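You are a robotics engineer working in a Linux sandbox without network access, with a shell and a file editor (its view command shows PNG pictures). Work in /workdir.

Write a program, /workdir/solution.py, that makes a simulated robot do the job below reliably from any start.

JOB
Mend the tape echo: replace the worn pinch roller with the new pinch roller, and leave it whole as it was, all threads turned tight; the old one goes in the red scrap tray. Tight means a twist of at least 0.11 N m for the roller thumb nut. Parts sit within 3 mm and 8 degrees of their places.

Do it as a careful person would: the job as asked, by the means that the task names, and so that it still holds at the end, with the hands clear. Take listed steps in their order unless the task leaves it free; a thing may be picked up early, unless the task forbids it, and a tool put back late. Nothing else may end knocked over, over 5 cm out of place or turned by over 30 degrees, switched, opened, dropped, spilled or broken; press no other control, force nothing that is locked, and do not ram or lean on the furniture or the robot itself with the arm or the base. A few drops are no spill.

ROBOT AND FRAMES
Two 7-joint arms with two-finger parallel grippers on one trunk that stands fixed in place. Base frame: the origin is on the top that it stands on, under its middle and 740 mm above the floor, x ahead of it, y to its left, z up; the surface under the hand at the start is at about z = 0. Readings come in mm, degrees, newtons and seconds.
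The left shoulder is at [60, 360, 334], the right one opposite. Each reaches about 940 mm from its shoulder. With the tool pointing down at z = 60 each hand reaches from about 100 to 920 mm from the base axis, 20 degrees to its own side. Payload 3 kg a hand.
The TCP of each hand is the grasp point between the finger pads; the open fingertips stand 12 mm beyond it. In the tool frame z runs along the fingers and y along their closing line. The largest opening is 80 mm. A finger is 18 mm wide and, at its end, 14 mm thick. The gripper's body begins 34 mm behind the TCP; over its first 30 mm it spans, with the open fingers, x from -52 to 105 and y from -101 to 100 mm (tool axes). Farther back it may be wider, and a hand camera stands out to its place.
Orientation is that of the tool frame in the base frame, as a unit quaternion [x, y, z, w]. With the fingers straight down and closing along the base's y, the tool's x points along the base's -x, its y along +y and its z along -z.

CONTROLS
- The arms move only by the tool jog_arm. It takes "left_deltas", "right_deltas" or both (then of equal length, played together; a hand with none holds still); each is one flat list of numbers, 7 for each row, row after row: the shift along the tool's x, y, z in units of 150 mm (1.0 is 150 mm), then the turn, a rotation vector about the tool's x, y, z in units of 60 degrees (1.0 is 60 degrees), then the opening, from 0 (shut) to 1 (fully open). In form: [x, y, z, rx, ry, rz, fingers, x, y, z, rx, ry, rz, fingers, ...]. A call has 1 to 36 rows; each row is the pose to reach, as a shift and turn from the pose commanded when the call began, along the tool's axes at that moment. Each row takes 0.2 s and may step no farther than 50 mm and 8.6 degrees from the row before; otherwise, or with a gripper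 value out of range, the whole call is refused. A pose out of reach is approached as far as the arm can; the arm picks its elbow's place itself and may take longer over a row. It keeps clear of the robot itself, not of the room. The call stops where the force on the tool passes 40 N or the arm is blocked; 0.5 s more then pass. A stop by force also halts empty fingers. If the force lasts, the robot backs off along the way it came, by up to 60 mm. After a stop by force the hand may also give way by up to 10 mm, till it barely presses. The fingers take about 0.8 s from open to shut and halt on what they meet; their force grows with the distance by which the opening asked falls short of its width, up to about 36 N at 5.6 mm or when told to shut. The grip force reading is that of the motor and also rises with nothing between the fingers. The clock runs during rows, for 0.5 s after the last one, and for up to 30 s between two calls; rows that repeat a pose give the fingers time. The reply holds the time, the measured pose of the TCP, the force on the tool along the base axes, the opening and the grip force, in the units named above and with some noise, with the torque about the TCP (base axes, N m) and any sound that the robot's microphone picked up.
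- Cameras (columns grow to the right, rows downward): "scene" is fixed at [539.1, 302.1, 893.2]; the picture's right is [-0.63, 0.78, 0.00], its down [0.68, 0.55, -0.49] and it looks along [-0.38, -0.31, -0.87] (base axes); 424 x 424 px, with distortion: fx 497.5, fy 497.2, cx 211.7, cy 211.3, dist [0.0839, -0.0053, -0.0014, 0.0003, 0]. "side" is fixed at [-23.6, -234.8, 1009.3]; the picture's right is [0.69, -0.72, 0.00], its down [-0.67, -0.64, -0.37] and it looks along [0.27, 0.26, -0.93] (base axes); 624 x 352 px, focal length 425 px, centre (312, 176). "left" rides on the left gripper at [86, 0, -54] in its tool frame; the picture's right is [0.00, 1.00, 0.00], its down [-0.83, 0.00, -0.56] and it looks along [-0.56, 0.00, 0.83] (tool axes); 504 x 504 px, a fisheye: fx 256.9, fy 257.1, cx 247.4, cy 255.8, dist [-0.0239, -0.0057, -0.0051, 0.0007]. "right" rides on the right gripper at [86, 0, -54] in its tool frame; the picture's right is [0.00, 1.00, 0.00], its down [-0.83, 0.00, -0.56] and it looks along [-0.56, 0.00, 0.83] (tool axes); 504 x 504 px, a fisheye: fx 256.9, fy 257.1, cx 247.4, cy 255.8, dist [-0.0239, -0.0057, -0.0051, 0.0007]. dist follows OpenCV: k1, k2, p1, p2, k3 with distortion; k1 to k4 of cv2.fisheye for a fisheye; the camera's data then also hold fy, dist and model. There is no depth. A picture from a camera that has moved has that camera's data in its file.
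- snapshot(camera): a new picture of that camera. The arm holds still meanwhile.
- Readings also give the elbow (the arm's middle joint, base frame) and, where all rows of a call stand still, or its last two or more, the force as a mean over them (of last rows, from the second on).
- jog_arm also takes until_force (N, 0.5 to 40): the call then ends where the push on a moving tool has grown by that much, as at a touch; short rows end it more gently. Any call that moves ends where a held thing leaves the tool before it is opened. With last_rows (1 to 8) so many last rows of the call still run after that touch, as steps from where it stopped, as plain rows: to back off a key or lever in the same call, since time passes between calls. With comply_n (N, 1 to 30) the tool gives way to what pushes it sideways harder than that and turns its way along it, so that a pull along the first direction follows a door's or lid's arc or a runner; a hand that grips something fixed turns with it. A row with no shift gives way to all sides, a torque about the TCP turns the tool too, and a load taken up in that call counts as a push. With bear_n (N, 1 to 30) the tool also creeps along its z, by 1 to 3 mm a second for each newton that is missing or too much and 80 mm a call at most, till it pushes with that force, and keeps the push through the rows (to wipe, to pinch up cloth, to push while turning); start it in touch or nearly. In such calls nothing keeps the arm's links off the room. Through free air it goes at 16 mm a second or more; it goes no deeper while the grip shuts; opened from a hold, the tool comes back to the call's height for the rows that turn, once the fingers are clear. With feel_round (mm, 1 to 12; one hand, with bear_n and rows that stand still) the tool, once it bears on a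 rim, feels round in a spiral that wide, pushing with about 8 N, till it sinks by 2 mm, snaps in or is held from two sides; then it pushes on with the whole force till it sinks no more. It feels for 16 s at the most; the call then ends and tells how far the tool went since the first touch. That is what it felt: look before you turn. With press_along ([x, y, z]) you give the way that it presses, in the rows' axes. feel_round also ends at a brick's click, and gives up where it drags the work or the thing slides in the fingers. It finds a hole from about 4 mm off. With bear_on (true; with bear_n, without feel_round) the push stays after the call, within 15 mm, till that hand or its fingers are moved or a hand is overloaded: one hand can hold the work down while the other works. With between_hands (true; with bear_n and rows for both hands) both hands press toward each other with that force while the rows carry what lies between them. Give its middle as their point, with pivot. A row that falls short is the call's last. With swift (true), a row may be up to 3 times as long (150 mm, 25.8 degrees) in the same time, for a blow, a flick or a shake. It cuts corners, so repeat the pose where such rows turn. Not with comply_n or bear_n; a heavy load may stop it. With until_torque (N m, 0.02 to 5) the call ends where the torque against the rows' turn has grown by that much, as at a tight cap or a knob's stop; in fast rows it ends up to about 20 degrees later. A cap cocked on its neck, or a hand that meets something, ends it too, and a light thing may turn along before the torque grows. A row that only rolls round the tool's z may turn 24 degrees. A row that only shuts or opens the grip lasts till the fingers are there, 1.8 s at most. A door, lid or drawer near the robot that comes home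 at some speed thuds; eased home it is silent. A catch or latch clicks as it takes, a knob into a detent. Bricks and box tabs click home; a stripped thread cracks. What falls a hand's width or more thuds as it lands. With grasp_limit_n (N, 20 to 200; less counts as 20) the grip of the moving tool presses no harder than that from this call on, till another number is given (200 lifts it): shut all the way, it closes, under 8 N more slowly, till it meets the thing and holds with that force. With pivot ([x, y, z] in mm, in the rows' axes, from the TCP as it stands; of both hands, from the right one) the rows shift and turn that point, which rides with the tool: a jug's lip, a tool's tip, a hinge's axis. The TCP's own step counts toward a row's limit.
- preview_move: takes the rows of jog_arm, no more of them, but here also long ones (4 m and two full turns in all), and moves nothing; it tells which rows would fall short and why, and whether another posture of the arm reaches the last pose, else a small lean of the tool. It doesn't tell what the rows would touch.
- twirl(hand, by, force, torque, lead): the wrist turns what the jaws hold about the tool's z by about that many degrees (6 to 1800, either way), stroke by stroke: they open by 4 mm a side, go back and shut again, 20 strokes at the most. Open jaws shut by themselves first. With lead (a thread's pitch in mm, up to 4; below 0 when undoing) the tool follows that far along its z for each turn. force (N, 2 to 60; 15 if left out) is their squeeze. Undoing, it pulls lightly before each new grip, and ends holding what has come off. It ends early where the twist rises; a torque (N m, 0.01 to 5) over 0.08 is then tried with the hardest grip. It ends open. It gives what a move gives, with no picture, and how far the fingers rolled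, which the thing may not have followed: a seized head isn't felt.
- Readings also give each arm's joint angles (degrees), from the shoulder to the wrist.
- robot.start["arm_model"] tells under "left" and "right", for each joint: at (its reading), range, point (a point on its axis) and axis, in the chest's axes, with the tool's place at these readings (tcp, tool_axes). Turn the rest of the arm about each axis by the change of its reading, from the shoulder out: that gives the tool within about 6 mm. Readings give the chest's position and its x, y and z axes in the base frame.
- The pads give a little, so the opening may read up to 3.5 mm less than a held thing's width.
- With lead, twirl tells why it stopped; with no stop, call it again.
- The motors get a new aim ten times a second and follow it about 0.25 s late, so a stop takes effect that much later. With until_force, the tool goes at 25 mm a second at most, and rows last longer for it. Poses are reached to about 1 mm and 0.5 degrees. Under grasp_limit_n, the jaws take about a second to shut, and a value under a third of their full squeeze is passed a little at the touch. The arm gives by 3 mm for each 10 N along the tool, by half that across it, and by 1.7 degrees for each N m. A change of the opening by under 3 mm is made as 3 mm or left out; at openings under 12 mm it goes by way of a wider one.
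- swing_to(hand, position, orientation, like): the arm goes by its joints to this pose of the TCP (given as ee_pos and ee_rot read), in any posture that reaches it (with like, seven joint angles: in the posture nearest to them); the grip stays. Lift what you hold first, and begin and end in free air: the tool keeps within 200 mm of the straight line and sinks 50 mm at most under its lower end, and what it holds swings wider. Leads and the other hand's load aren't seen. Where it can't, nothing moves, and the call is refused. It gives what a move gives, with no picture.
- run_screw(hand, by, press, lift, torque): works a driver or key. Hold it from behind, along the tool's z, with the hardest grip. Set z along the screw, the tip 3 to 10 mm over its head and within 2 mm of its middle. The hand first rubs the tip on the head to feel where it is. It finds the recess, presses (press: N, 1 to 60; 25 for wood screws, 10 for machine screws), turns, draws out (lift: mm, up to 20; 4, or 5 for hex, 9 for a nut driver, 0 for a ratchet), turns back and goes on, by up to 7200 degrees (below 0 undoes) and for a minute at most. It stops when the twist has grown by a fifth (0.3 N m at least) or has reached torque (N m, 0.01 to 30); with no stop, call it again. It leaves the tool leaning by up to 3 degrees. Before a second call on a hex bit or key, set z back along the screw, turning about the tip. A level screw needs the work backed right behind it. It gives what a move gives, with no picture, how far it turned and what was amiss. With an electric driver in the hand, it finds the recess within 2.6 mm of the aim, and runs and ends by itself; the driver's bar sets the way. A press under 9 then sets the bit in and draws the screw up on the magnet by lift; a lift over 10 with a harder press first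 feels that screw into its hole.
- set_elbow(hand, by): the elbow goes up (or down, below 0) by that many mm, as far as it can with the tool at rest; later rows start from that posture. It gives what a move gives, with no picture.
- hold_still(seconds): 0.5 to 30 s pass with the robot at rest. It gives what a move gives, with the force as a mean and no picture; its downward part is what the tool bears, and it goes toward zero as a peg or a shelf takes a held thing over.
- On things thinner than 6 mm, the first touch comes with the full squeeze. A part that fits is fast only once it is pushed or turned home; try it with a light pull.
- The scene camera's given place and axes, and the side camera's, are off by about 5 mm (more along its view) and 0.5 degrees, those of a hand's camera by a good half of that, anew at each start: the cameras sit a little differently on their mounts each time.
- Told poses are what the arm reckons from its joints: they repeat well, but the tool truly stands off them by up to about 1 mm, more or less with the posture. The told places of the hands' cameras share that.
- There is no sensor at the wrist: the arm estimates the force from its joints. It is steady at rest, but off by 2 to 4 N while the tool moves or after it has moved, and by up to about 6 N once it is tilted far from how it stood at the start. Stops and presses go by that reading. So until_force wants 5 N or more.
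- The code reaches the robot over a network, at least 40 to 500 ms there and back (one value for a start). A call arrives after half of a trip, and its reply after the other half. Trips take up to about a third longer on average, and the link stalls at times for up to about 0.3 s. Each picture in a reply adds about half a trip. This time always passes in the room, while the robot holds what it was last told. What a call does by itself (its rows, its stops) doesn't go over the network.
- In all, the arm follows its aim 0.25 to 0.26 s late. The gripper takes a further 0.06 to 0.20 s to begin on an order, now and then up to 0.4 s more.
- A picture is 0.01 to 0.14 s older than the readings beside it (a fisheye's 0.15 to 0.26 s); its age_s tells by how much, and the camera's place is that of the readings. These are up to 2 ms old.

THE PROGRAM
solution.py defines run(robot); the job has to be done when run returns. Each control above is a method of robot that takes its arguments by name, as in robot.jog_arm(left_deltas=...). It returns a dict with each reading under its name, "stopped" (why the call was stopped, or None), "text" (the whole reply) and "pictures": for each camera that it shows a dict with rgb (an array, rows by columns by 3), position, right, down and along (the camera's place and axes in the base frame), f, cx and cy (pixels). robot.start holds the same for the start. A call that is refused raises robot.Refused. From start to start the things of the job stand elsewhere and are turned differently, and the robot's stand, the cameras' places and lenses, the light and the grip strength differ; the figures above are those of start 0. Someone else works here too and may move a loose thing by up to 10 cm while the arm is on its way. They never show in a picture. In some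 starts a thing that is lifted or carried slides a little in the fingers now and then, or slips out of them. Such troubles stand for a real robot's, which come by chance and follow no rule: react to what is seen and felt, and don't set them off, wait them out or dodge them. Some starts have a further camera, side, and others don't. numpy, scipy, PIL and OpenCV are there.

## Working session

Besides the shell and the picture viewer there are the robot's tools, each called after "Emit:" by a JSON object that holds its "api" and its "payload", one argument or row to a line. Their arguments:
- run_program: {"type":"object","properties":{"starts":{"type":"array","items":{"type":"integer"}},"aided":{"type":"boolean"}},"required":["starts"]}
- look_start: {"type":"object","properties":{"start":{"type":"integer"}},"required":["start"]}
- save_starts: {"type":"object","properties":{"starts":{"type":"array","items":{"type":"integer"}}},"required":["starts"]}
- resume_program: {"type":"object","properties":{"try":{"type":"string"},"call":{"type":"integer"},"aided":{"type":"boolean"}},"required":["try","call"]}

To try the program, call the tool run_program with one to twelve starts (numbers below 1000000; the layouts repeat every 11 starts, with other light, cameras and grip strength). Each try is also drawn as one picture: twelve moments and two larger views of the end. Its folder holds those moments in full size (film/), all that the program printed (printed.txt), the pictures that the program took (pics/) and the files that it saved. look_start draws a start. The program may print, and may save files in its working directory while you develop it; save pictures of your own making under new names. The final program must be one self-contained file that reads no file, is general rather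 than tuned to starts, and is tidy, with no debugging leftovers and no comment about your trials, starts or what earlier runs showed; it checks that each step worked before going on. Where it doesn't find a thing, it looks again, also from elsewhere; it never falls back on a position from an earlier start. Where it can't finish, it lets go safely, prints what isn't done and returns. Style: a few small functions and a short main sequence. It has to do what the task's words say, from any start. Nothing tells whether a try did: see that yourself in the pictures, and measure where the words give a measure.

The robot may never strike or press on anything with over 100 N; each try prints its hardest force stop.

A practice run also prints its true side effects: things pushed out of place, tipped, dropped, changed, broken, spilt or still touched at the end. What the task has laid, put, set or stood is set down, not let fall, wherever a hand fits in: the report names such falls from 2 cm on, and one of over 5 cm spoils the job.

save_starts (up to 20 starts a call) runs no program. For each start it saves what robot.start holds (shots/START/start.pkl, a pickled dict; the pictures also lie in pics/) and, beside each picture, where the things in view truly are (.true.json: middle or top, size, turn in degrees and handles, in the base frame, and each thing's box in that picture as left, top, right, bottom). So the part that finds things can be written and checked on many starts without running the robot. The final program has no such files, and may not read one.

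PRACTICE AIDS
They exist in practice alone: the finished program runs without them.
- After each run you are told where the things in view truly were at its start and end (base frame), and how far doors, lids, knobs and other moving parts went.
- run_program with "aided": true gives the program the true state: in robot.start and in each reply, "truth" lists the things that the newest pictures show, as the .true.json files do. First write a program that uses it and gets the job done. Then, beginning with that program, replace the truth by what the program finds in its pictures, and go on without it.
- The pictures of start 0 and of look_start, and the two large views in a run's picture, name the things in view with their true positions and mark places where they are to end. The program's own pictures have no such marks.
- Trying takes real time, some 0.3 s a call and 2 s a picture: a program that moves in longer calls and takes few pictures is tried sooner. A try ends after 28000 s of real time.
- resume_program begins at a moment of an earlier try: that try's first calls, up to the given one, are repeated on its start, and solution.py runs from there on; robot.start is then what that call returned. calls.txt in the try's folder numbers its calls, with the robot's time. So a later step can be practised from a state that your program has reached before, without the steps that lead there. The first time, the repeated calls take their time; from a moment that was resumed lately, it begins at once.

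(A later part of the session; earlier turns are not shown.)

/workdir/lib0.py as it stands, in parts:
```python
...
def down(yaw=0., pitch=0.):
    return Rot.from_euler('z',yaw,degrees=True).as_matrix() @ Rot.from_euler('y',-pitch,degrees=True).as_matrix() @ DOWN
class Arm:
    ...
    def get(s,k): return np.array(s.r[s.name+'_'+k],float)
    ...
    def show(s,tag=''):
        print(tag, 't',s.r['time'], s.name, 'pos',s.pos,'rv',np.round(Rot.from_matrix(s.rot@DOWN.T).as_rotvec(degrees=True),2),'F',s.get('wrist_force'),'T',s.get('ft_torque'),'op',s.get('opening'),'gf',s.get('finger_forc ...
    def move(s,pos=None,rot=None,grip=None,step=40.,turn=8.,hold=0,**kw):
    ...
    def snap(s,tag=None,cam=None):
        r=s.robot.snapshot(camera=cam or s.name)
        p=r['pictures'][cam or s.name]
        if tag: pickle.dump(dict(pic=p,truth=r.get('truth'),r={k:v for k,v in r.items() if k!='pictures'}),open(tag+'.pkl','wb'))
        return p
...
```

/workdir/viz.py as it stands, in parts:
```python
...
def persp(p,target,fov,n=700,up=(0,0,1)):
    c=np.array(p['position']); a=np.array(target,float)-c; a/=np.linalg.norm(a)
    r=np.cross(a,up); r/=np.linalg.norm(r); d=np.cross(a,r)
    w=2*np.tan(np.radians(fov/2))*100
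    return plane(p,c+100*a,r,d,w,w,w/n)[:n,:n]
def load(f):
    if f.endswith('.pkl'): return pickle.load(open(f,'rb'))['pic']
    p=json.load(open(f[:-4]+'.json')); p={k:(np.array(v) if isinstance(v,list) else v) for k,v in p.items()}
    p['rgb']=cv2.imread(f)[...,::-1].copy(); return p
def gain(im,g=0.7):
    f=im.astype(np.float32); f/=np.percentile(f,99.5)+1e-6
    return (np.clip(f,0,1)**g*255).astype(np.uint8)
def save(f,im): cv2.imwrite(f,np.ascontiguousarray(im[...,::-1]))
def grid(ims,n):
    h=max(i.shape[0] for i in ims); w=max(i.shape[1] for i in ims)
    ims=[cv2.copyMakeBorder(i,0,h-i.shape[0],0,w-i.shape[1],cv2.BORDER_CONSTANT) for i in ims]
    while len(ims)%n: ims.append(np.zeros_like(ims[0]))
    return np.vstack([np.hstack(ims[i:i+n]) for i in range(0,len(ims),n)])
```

```bash
cd /workdir; cut -c1-230 runs/003_start0/printed.txt | grep -v "^\[" | head -60; python3 -c "
from viz import *
d='runs/003_start0/'
save('tmp/a.png',grid([gain(load(d+n+'.pkl')['rgb']) for n in ['h0','h1','h2','h3','h4','h5','h6','s0','s1','s2','s3','s5']],4))
"
```

```text
move t 2.4 left pos [399.6 300.3 400.1] rv [-0.23  0.    0.  ] F [ 0.5  0.3 -0.1] T [ 0.06 -0.12  0.04] op 80.1 gf 0.0 stop None q [ 22.4 -39.8 -10.1 144.7  -6.5  74.7  16.3]
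move t 4.8 right pos [ 180.5 -136.9  260.3] rv [ -0.11  -0.23 -12.17] F [ 0.5 -1.   0.5] T [ 0.08  0.08 -0.03] op 80.1 gf 0.1 stop None q [ 21.4 -68.7  43.6 171.   41.4  75.3  39.9]
move t 6.0 right pos [ 180.8 -135.6  169.3] rv [  0.     0.23 -11.93] F [-1.3 -0.1  1.2] T [-0.04 -0.16  0.05] op 48.1 gf 0.0 stop None q [  5.7 -91.7  78.5 173.8  78.8  93.   23.7]
move t 6.9 right pos [ 182.1 -133.8  148.4] rv [  0.     0.34 -11.93] F [-1.8  0.1  1.4] T [ 0.03 -0.24 -0.01] op 48.1 gf 0.1 stop None q [  4.8 -98.8  86.3 173.8  87.4  99.5  23. ]
move t 9.3 right pos [ 181.5 -135.   148.4] rv [ -0.46   0.23 -12.06] F [-3.3 -3.6  1.1] T [-0.24 -0.24  0.03] op 20.8 gf 21.1 stop None q [  4.9 -98.8  86.3 173.7  86.8  99.5  23.3]
move t 11.7 right pos [ 181.5 -135.   230.4] rv [  0.23   0.   -11.82] F [-0.9  1.6 -1.7] T [-0.3  -0.11 -0.06] op 20.8 gf 21.7 stop None q [  5.9 -86.5  61.7 170.9  61.8  90.8  25.7]
move t 15.1 right pos [ 292.7 -274.4  229.9] rv [  0.11   0.   -11.71] F [-0.9 -0.2  0.1] T [-0.06 -0.19  0.1 ] op 0.0 gf 24.7 stop stopped in row 5 (right hand): the held thing left the tool; the commanded pose is now the measure
move t 16.8 right pos [ 369.6 -369.9   89.8] rv [  0.11   0.23 -11.71] F [-1.9  1.   0.6] T [-0.14 -0.25  0.07] op 0.0 gf 25.5 stop None q [-74.4 -53.1  95.  164.1  83.   53.6 -42.8]
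move t 18.3 right pos [ 370.5 -370.2   65.4] rv [ -0.23  -0.34 -12.29] F [-0.5  1.   0.4] T [-0.18 -0.14  0.11] op 0.0 gf 24.8 stop None q [-79.1 -53.  102.2 162.7  88.8  50.9 -45. ]
time: 18.3
left_ee_pos: [399.6, 300.2, 400.1]
left_ee_rot: [0.0, 1.0, 0.0, 0.0]
left_wrist_force: [0.2, -0.6, 0.4]
left_ft_torque: [0.36, 0.06, 0.04]
left_opening: 80.1
left_finger_force: 0.1
left_joint angles: [22.3, -39.7, -10.0, 144.6, -6.6, 74.8, 16.4]
left_elbow: [-63.1, 426.0, 629.2]
right_ee_pos: [370.5, -370.2, 65.4]
right_ee_rot: [0.107, 0.994, -0.002, 0.003]
right_wrist_force: [-0.5, 1.0, 0.4]
right_ft_torque: [-0.18, -0.14, 0.11]
right_opening: 0.0
right_finger_force: 24.8
right_joint angles: [-79.1, -53.0, 102.2, 162.7, 88.8, 50.9, -45.0]
right_elbow: [89.9, -87.0, 509.9]
right joints allow a turn about the tool's z of: [160.0, -160.0]
chest position: [0.2, -0.1, 334.0]
chest axes: [[1.0, 0.0, 0.0], [0.0, 1.0, 0.0], [0.0, 0.0, 1.0]]
move t 19.7 right pos [ 370.8 -370.2   65.1] rv [ -0.23  -0.34 -12.29] F [-1.1  0.8  0.9] T [-0.18 -0.13  0.05] op 55.9 gf 0.0 stop None q [-79.2 -53.  102.3 162.6  88.9  50.9 -45.1]
move t 21.2 right pos [ 369.5 -370.3  230.2] rv [  0.23  -0.23 -12.29] F [ 0.2  0.4 -0.8] T [-0.08 -0.02  0.05] op 55.9 gf 0.0 stop None q [-59.3 -64.5  61.6 163.7  56.4  73.  -32.1]
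move t 23.3 right pos [ 218.7 -141.1  230. ] rv [ -0.11   0.11 -11.82] F [-0.1  1.2  0.6] T [-0.11 -0.1   0.01] op 80.1 gf 0.0 stop None q [ -4.5 -83.9  63.2 168.3  62.5  89.3  17.7]
False [{'name': 'tape echo', 'centre': [210.0, -76.0, 55.0], 'size': [280.0, 202.0, 110.0], 'yaw': -102.0, 'tilt': 0, 'foot_top_z': [0.0, 110.0]}, {'name': 'new pinch roller', 'centre': [260.0, -285.0, 8.0], 'size': [37.0, 37.0, 1
move t 24.6 right pos [ 199.8 -140.2  150.6] rv [  0.     0.23 -11.82] F [-1.   0.6 -0.4] T [-0.06 -0.16  0.01] op 80.1 gf 0.0 stop None q [  2.1 -80.8  80.8 173.6  79.9  82.   20.2]
move t 25.6 right pos [ 188.6 -135.4  137.3] rv [  0.     0.11 -11.71] F [-1.2  0.6  0.6] T [-0.05 -0.21  0.02] op 80.1 gf 0.2 stop None q [  3.9 -97.8  89.3 173.9  90.2  97.9  21.8]
move t 28.8 right pos [ 181.4 -135.   149.9] rv [  -0.53   -0.13 -102.59] F [-0.6 -0.3 -0.6] T [-0.07 -0.12  0.14] op 80.1 gf 0.0 stop None q [  5.  -98.1  85.7 173.8  86.3  98.8 113.8]
move t 29.7 right pos [ 181.4 -134.9  149.8] rv [  -0.53   -0.13 -102.34] F [-0.5 -0.1 -0.7] T [-0.09 -0.11  0.13] op 80.1 gf 0.0 stop None q [  5.  -98.1  85.7 173.8  86.3  98.8 113.6]
move t 32.5 right pos [ 197.1 -135.   150.9] rv [ -3.15 -26.35 -25.42] F [-1.3  1.2  0.9] T [-0.16 -0.08  0.  ] op 80.1 gf 0.1 stop None q [ 22.3 -98.6  99.  173.7  80.2  80.   54.8]
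```

View /workdir/tmp/a.png

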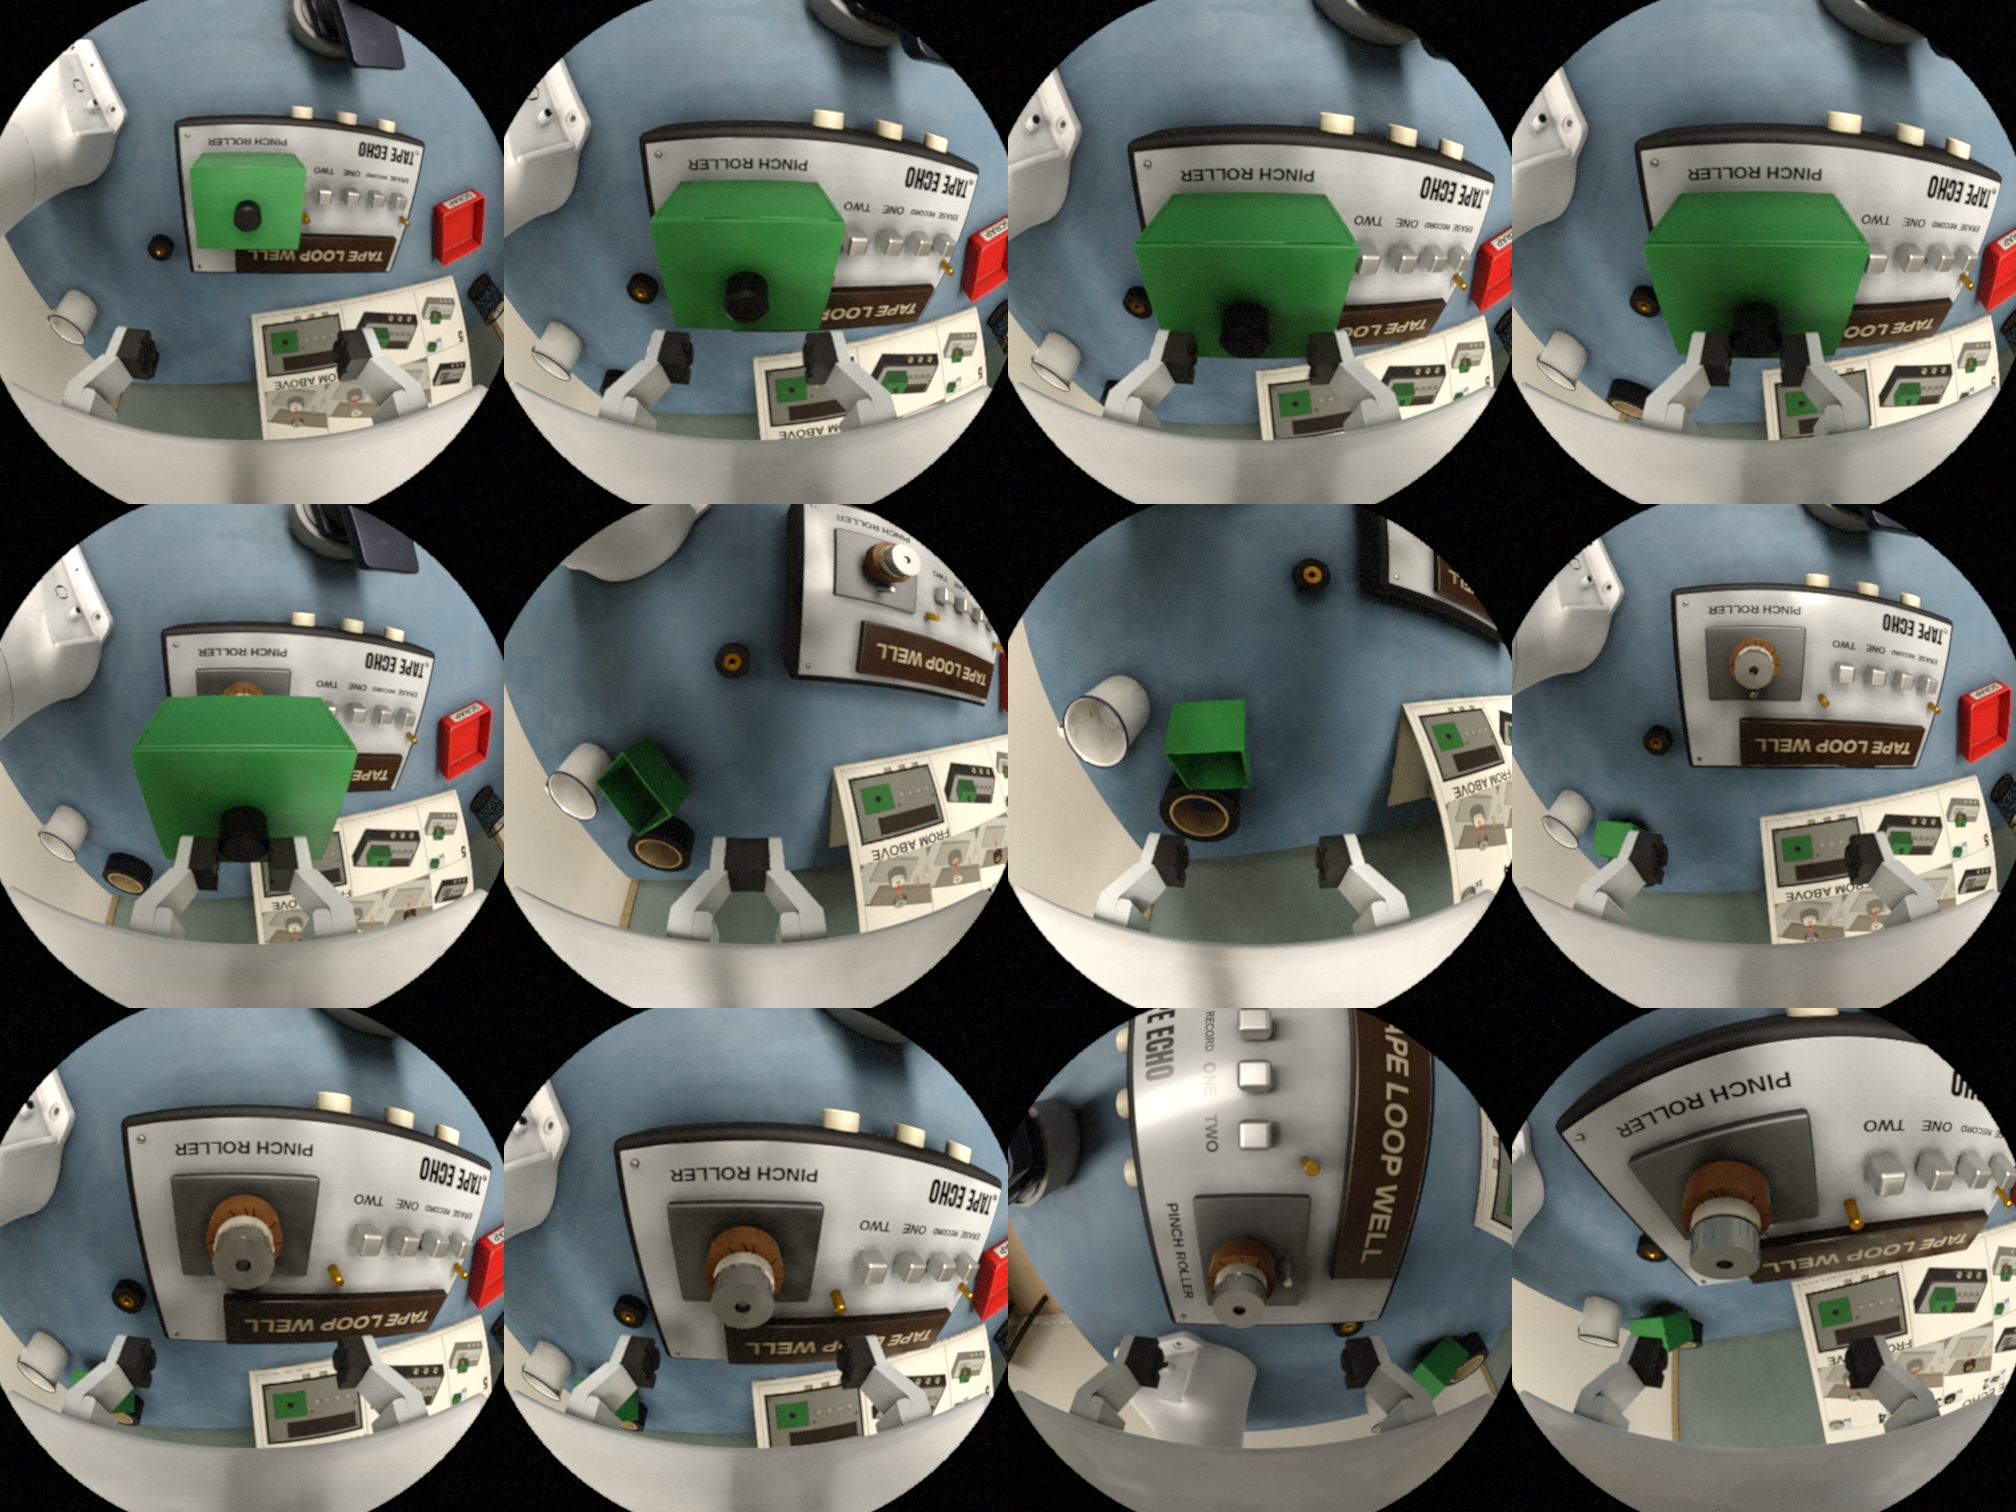

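View /workdir/runs/003_start0/film.png

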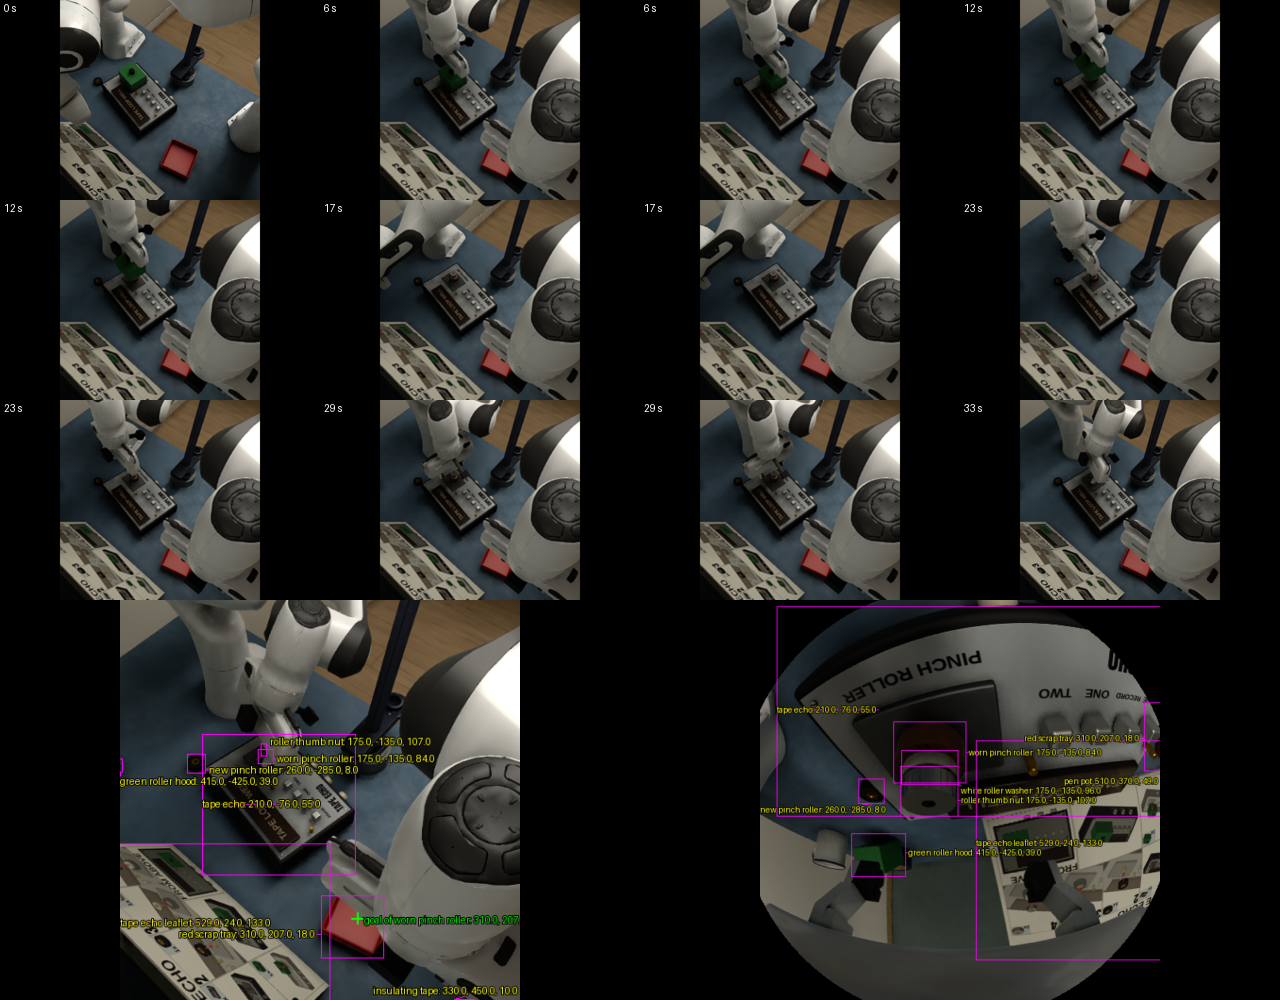

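```bash
cd /workdir; python3 -c "
from viz import *
d='runs/003_start0/'
save('tmp/a.png',grid([gain(persp(load(d+n+'.pkl'),[178,-135,88],f,650),0.6) for n,f in [('s2',55),('s3',50),('s5',60),('h5',28)]],2))
"
cat > kin.py <<'EOF'
import numpy as np
from scipy.spatial.transform import Rotation as Rot
class Kin:
    def __init__(s,start,hand):
        m=start['arm_model'][hand]; o=np.array(start['chest position'])
        s.at=np.array(m['at']); s.rng=np.array(m['range']); s.pt=np.array(m['point'])+o
        s.ax=np.array(m['axis']); s.ax/=np.linalg.norm(s.ax,axis=1)[:,None]
        s.tcp=np.array(m['tcp'])+o; s.R=np.array(m['tool_axes']).T
    def fk(s,q):
        R=np.eye(3); t=np.zeros(3); pts=[]; axs=[]
        Rs=Rot.from_rotvec(s.ax*np.radians(q-s.at)[:,None]).as_matrix()
        for i in range(7):
            pts.append(R@s.pt[i]+t); axs.append(R@s.ax[i])
            t=t+R@(s.pt[i]-Rs[i]@s.pt[i]); R=R@Rs[i]
        return R@s.tcp+t,R@s.R,np.array(pts),np.array(axs)
    def ik(s,p,R,q,margin=0,it=60):
        q=np.array(q,float)
        for _ in range(it):
            P,Q,pts,axs=s.fk(q)
            e=np.r_[p-P,200*Rot.from_matrix(R@Q.T).as_rotvec()]
            if np.linalg.norm(e)<0.3: return q
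            J=np.vstack([np.cross(axs,P-pts).T,200*axs.T])
            for _ in range(3):
                dq=np.degrees(J.T@np.linalg.solve(J@J.T+100*np.eye(6),e))
                bad=((q>=s.rng[:,1]-margin)&(dq>0))|((q<=s.rng[:,0]+margin)&(dq<0))
                if not bad.any(): break
                J[:,bad]=0
            q=np.clip(q+dq*min(1,20/np.abs(dq).max()),s.rng[:,0]+margin,s.rng[:,1]-margin)
EOF
python3 -c "
from kin import *; import pickle
from lib0 import down
s=pickle.load(open('shots/0/start.pkl','rb'))
k=Kin(s,'right')
np.set_printoptions(precision=1,suppress=True,linewidth=200)
print(k.fk(np.array([4.8,-98.8,86.3,173.8,87.4,99.5,23.]))[:3])
print(k.fk(np.zeros(7))[2:])
rng=np.random.default_rng(0)
for z in (10,90,200):
  for r in (150,180,210,250,290,330,700,750,780,800):
    sols=[k.ik(np.array([60+r,-360,z]),down(0),rng.uniform(k.rng[:,0],k.rng[:,1]),margin=3) for _ in range(40)]
    sols=[q for q in sols if q is not None]
    sols.sort(key=lambda q:-np.min(np.minimum(q-k.rng[:,0],k.rng[:,1]-q)[:6]))
    print(z,r,len(sols),[ (q,k.fk(q)[2][3]) for q in sols[:2]])
"
```

```text
(array([ 182. , -133.5,  148.3]), array([[-1. ,  0.2, -0. ],
       [ 0.2,  1. ,  0. ],
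       [ 0. , -0. , -1. ]]), array([[  60.2, -360.1,  334. ],
       [  60.2, -360.1,  334. ],
       [-251. , -386.2,  285.6],
       [-258.7, -304.3,  290.9],
       [  96.9, -150.7,  355.9],
       [  96.9, -150.7,  355.9],
       [ 182.6, -133.6,  248.3]]))
(array([[  60.2, -360.1,  334. ],
       [  60.2, -360.1,  334. ],
       [  60.2, -360.1,  650. ],
       [ 142.7, -360. ,  650. ],
       [  60.1, -360.1, 1034. ],
       [  60.1, -360.1, 1034. ],
       [ -28. , -360.1, 1141.1]]), array([[ 0.,  0.,  1.],
       [-0.,  1.,  0.],
       [-0.,  0.,  1.],
       [-0.,  1., -0.],
       [ 0.,  0.,  1.],
       [-0.,  1., -0.],
       [-0.,  0.,  1.]]))
10 150 13 [(array([ -45. ,   19.3,   19.6,  170. , -141.9,   10.4,  116. ]), array([ 205.6, -466.3,  606.5])), (array([  45.2,   19.3,  -19.7,  170. ,  142.1,   10.5, -116. ]), array([ 205.3, -253.4,  606.5]))]
10 180 22 [(array([  25.1,   19.4,   -7.2,  164.1,  144.2,    4.1, -126. ]), array([ 229.4, -292.3,  605. ])), (array([ -33.8,   19.4,   12.5,  165.6, -137.8,    6.2,  116. ]), array([ 220.4, -445.8,  605.4]))]
10 210 18 [(array([  21. ,   20.1,   -3.2,  161. ,  134.6,    1.5, -116.6]), array([ 235.4, -297.6,  602.5])), (array([  22.1,   20.1,   -3.8,  161.2,  133.6,    1.8, -115.2]), array([ 234.3, -295.3,  602.7]))]
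10 250 23 [(array([  -5.1,   22.4,   -9.7,  154.9, -128.9,   -4.8,  115. ]), array([ 253.6, -391.2,  595.4])), (array([  -8.2,   21.7,   -8.1,  156.5, -122.9,   -3.6,  107.2]), array([ 249.4, -398.9,  597.4]))]
10 290 18 [(array([-66.2,  29.2,  43.5, 159.6, -94.5,  19.7,  68.3]), array([ 195.5, -525.7,  580.9])), (array([-112.6,  -29.7,  135.5,  159.6,   94.8,   20.4,  -68.2]), array([ 193.4, -190.5,  579.3]))]
10 330 21 [(array([-57.5,  28.8,  38.9, 154.9, -83.8,  17.7,  61.4]), array([ 215.9, -507.8,  580.2])), (array([-122.7,  -28.7,  141.2,  154.9,   83.8,   17.6,  -61.3]), array([ 216. , -212.8,  580.4]))]
10 700 14 [(array([-5.6, 53.2,  6.6, 87.1, -8.1, 40.2,  4.6]), array([ 361.8, -380.2,  457.7])), (array([-5.8, 53.3,  6.8, 87. , -8.5, 40.2,  4.8]), array([ 361.9, -381. ,  457.4]))]
10 750 14 [(array([-0.2, 62.4,  0.3, 68.8, -0.4, 48.8,  0.2]), array([ 378.4, -360.8,  407.6])), (array([ -9.4,  63.5,  13.7,  68.4, -16.1,  49.9,   7.4]), array([ 377.6, -392.8,  403.6]))]
10 780 19 [(array([-1.8, 70.9,  3.3, 52.6, -3.7, 56.6,  1.4]), array([ 385.8, -365.4,  359.6])), (array([-2.4, 71. ,  4.5, 52.5, -5.1, 56.7,  1.9]), array([ 385.8, -367.4,  359.1]))]
10 800 0 []
90 150 4 [(array([-112.2,    5.6,  122.6,  170.5,  159.3,  -13.3, -149.2]), array([ 129.7, -373.6,  652.9])), (array([-110.2,    5.7,  120.9,  170.5,  158.6,  -13.4, -148.2]), array([ 130.3, -374.3,  652.7]))]
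90 180 6 [(array([  99.7,   -8.5,  -86.7,  166.9,  147.5,  -15.9, -135.4]), array([ 148.4, -387.5,  647.3])), (array([ -97.2,  -13.5,   79.8,  170. , -132.3,  -18.1,  116. ]), array([ 148.2, -311.2,  644.7]))]
90 210 8 [(array([ 120.6,   -9.7, -109.9,  161.2,  148.8,  -17.9, -139.6]), array([ 168.3, -390.4,  640.7])), (array([  71.1,   16.4,  -86.5,  165.1, -129.1,  -21.3,  115.9]), array([ 168.6, -297.6,  635.7]))]
90 250 4 [(array([ 143.8,  -11.7, -136.6,  152.8,  156.1,  -20.2, -150.8]), array([ 192.8, -386.9,  631.3])), (array([-146.9,  -11.3,  140.5,  152.5, -158.7,  -20. , -206. ]), array([ 192.9, -336.2,  631.5]))]
90 290 20 [(array([-151.9,  -15.8,  145.8,  145.1, -157.4,  -23.3, -206. ]), array([ 215.8, -329.5,  619.5])), (array([  28. ,   15.8,  -34.1,  145.1, -157.4,  -23.3, -206. ]), array([ 215.8, -329.6,  619.5]))]
90 330 17 [(array([-73.9, -74. ,  96.6, 160.5,  90.7,  72.7, -53.6]), array([ 54.1, -43. , 412. ])), (array([104.8,  63.8, -83.6, 160.6,  86.6,  63.2, -53.4]), array([ 65.8, -61.2, 465.5]))]
90 700 14 [(array([-1.8, 43.9,  2.1, 90.2, -2. , 46. ,  1.2]), array([ 338.6, -365.6,  504.7])), (array([-18.6,  46.6,  22.5,  89.5, -21.9,  48.2,  12.3]), array([ 337.6, -420.3,  495.6]))]
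90 750 18 [(array([ 4.1, 53.5, -5.9, 72.8,  5.8, 54. , -2.8]), array([ 362.8, -346.6,  456.1])), (array([  7.4,  53.9, -10.6,  72.6,  10.5,  54.4,  -5. ]), array([ 362.8, -335.8,  454.5]))]
90 780 20 [(array([ -5.7,  61.7,  10. ,  58.1, -10.1,  61. ,   4. ]), array([ 376.8, -377.5,  412.3])), (array([ -6.8,  61.8,  11.9,  58.1, -12. ,  61.1,   4.7]), array([ 376.7, -380.9,  412. ]))]
90 800 15 [(array([ -8.6,  71.3,  20.4,  42.1, -20.7,  69. ,   5.9]), array([ 385. , -380. ,  362.1])), (array([ 15.4,  75.9, -40.4,  40.4,  41.2,  72.9, -10.7]), array([ 384.6, -325.9,  350.1]))]
200 150 0 []
200 180 0 []
200 210 0 []
200 250 0 []
200 290 15 [(array([ 116.2,   87.2, -107.3,  166.6,   72.5,   91.2,  -51. ]), array([ -7.8, -43.2, 374.1])), (array([-63.3, -85.7,  72.4, 166.7,  71.9,  89.8, -50.6]), array([-10.3, -44.9, 382.4]))]
200 330 25 [(array([ 70.4, -81.5, -74.8, 159.9, -72.9,  87.1,  51.1]), array([  31.6, -678.3,  402.1])), (array([ 109.9,   80.3, -105.3,  160. ,   72.4,   86.1,  -50.8]), array([ 30. , -43.5, 408.4]))]
200 700 9 [(array([ 2.6, 34.2, -3.1, 89.3,  2.1, 56.6, -1.2]), array([ 305.7, -353.5,  549.3])), (array([ 12.6,  35.1, -15.6,  89.1,  10.6,  57.2,  -6. ]), array([ 306. , -327.7,  546.7]))]
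200 750 15 [(array([-16.8,  47.4,  25.1,  70.9, -20. ,  65.9,   9.3]), array([ 341.4, -408.3,  493.1])), (array([ 20.5,  48.9, -31.1,  70.6,  25. ,  67. , -11.5]), array([ 341.8, -300.5,  488.4]))]
200 780 19 [(array([-14. ,  55.8,  25.8,  56. , -22.2,  72.4,   8.3]), array([ 363. , -398.3,  450.3])), (array([-16.8,  57.3,  31.9,  55.5, -27.6,  73.5,  10.2]), array([ 363.6, -406.4,  445.7]))]
200 800 17 [(array([-2.5, 62.9,  6.3, 39.2, -5.7, 78.1,  1.6]), array([ 378.9, -364.9,  405.3])), (array([ 3.3, 63.1, -8.4, 38.9,  7.7, 78.3, -2.1]), array([ 379.1, -353.6,  404.4]))]/workdir/kin.py:28: RuntimeWarning: divide by zero encountered in scalar divide
  q=np.clip(q+dq*min(1,20/np.abs(dq).max()),s.rng[:,0]+margin,s.rng[:,1]-margin)
```

View /workdir/tmp/a.png

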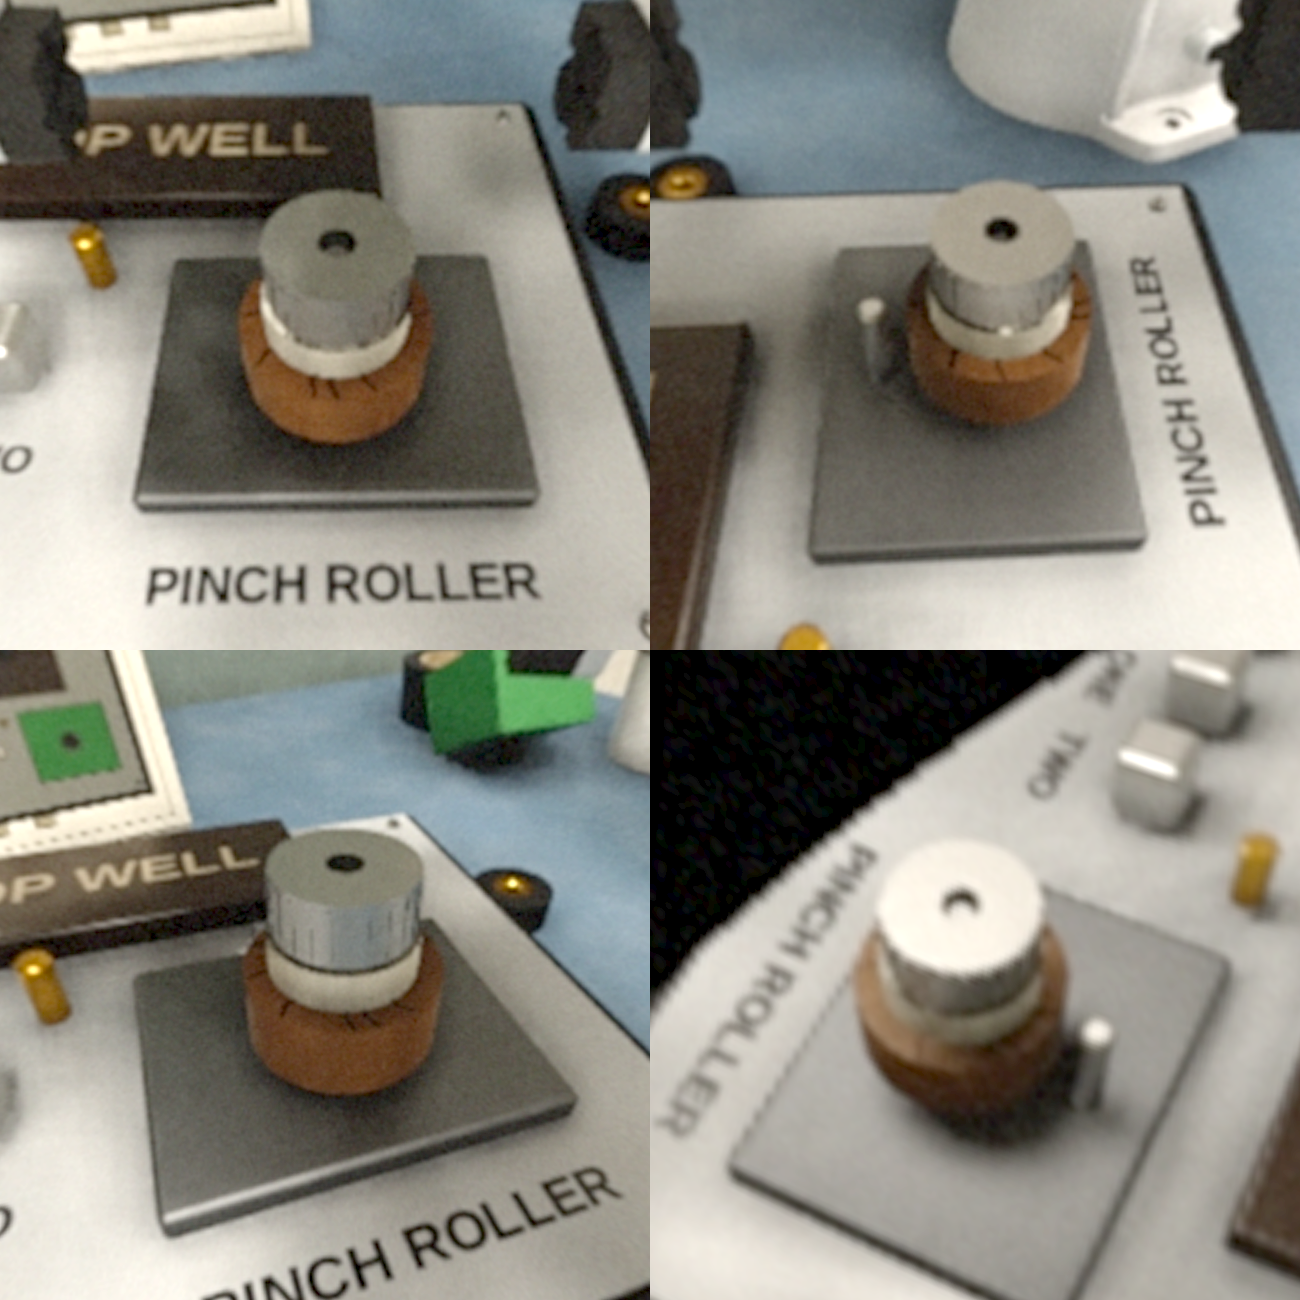

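```bash
cd /workdir; cat lib0.py > solution.py; cat >> solution.py <<'EOF'
def tr(robot,names=('nut','washer','roller')):
    t=robot.snapshot(camera='left')['truth']
    for x in t:
        if any(n in x['name'] for n in names): print('    ',x)
def brief(t): return [l for l in t.split('\n') if not l.startswith(('left_','right_','chest'))]
def run(robot):
    L=Arm(robot,'left'); R=Arm(robot,'right')
    R.move([400,-500,400],down(0,0))
    Q=down(-12)
    print(robot.preview_move(left_deltas=[2,0,2.5,0,0,0,1, 2.6,0,2.6,0,0,0,1, 3,0,2.6,0,0,0,1]))
    print(robot.preview_move(right_deltas=[1.5,0.5,2.55,0,0,0,1]))
    L.move([300,-100,330],Q)
    L.move([181,-136,220],Q,grip=0.6); L.snap('h0')
    L.move([181,-136,137],Q); L.snap('h2')
    L.move(grip=0,grasp_limit_n=200); L.snap('h3')
    L.move([181,-136,230],Q,step=10); L.snap('h4')
    L.move([340,60,230],Q,step=20); L.snap('h5')
    L.move([375,70,230],Q,step=20)
    L.move([375,70,90],Q,step=20); 
    L.move([375,70,65],Q,until_force=6); print(brief(L.r['text']))
    L.move(grip=0.6); 
    L.move([375,70,230],Q); L.snap('h6')
    L.move([175,-135,150],Q,grip=0.5); 
    L.move([175,-135,114.5],Q); L.snap('n0')
    for i in range(8):
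        L.r=robot.twirl(hand='left',by=-360,lead=-1.0,force=20); L.show('twirl'); print(brief(L.r['text']), L.r.keys()); tr(robot,('nut',))
        if L.get('opening')<26: break
    L.snap('n1')
EOF
```

```text
(no output)
```

Emit:
{"api": "run_program", "payload": {
  "starts": [0],
  "aided": true
}}

```text
start 0: the program ran to its end; ended at 243 s after 38 calls; force stops 1, the hardest at 56 N; side effects: echo nut is still touched; picture: runs/004_start0/film.png
truly, at the start (base frame, mm): tape echo middle [210.0, -76.0, 55.0], turned -102.0 degrees; new pinch roller middle [260.0, -285.0, 8.0], turned 143.0 degrees; green roller hood middle [181.0, -136.0, 101.0], turned -102.0 degrees; red scrap tray inside top [310.0, 207.0, 4.0], turned -76.0 degrees; tape echo leaflet middle [529.0, 24.0, 133.0], turned -91.0 degrees; enamel mug middle [350.0, -550.0, 40.0], turned -102.0 degrees; duct tape middle [520.0, -480.0, 24.0], turned -105.0 degrees
truly, at the end (base frame, mm): tape echo middle [210.0, -76.0, 55.0], turned -102.0 degrees; new pinch roller middle [260.0, -285.0, 8.0], turned 143.0 degrees; white roller washer middle [175.0, -135.0, 96.0], turned -102.0 degrees; roller thumb nut middle [175.0, -135.0, 118.0], turned 107.0 degrees; green roller hood middle [403.0, 32.0, 38.0], turned -93.0 degrees; worn pinch roller middle [175.0, -135.0, 84.0], turned -102.0 degrees; red scrap tray inside top [310.0, 207.0, 4.0], turned -76.0 degrees; enamel mug middle [350.0, -550.0, 40.0], turned -102.0 degrees; tape echo leaflet middle [530.0, 24.0, 133.0], turned -91.0 degrees; red scrap tray middle [310.0, 207.0, 18.0], turned -76.0 degrees; duct tape middle [520.0, -480.0, 24.0], turned -105.0 degrees
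'fingers rolled: -360.0', 'strokes: 3'] dict_keys(['stopped', 'text', 'time', 'left_ee_pos', 'left_ee_rot', 'left_wrist_force', 'left_mean force', 'left_ft_torque', 'left_opening', 'left_finger_force', 'left_joint angles', 'left_elbow', 'right_ee_pos', 'right_ee_rot', 'right_wrist_force', 'right_mean force', 'right_ft_torque', 'right_opening', 'right_finger_force', 'right_joint angles', 'right_elbow', 'chest position', 'chest axes', 'stops so far', 'fingers rolled', 'strokes', 'truth', 'pictures'])
     {'name': 'roller thumb nut', 'centre': [175.0, -135.0, 112.0], 'size': [24.0, 24.0, 12.0], 'yaw': -103.0, 'tilt': 0, 'foot_top_z': [106.0, 118.0]}
twirl t 225.7 left pos [ 175.1 -135.2  119.9] rv [  0.23  -0.23 -13.21] F [-0.5  0.  -0.7] T [ 0.05 -0.15 -0.13] op 37.7 gf 0.1 stop None q [ 55.3  15.5  20.7 135.7 -11.3  30.4  71.8]
['time: 225.7', 'stops so far: 1, the hardest at 56 N', 'fingers rolled: -360.0', 'strokes: 3'] dict_keys(['stopped', 'text', 'time', 'left_ee_pos', 'left_ee_rot', 'left_wrist_force', 'left_mean force', 'left_ft_torque', 'left_opening', 'left_finger_force', 'left_joint angles', 'left_elbow', 'right_ee_pos', 'right_ee_rot', 'right_wrist_force', 'right_mean force', 'right_ft_torque', 'right_opening', 'right_finger_force', 'right_joint angles', 'right_elbow', 'chest position', 'chest axes', 'stops so far', 'fingers rolled', 'strokes', 'truth', 'pictures'])
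     {'name': 'roller thumb nut', 'centre': [175.0, -135.0, 113.0], 'size': [24.0, 24.0, 12.0], 'yaw': -103.0, 'tilt': 0, 'foot_top_z': [107.0, 119.0]}
twirl t 242.9 left pos [ 174.8 -134.9  125.2] rv [ 0.23  0.12 16.8 ] F [-0.1  0.  -1. ] T [0.16 0.   0.04] op 23.7 gf 17.8 stop it has come off its thread and is still held q [ 59.4  14.3  16.8 135.8  -7.8  30.9  99.2]
['time: 242.9', 'stops so far: 1, the hardest at 56 N', 'fingers rolled: -210.0', 'strokes: 2', 'stopped: it has come off its thread and is still held'] dict_keys(['stopped', 'text', 'time', 'left_ee_pos', 'left_ee_rot', 'left_wrist_force', 'left_ft_torque', 'left_opening', 'left_finger_force', 'left_joint angles', 'left_elbow', 'right_ee_pos', 'right_ee_rot', 'right_wrist_force', 'right_ft_torque', 'right_opening', 'right_finger_force', 'right_joint angles', 'right_elbow', 'chest position', 'chest axes', 'stops so far', 'fingers rolled', 'strokes', 'truth', 'pictures'])
     {'name': 'roller thumb nut', 'centre': [175.0, -135.0, 118.0], 'size': [24.0, 24.0, 12.0], 'yaw': 107.0, 'tilt': 1, 'foot_top_z': [112.0, 125.0]}
```

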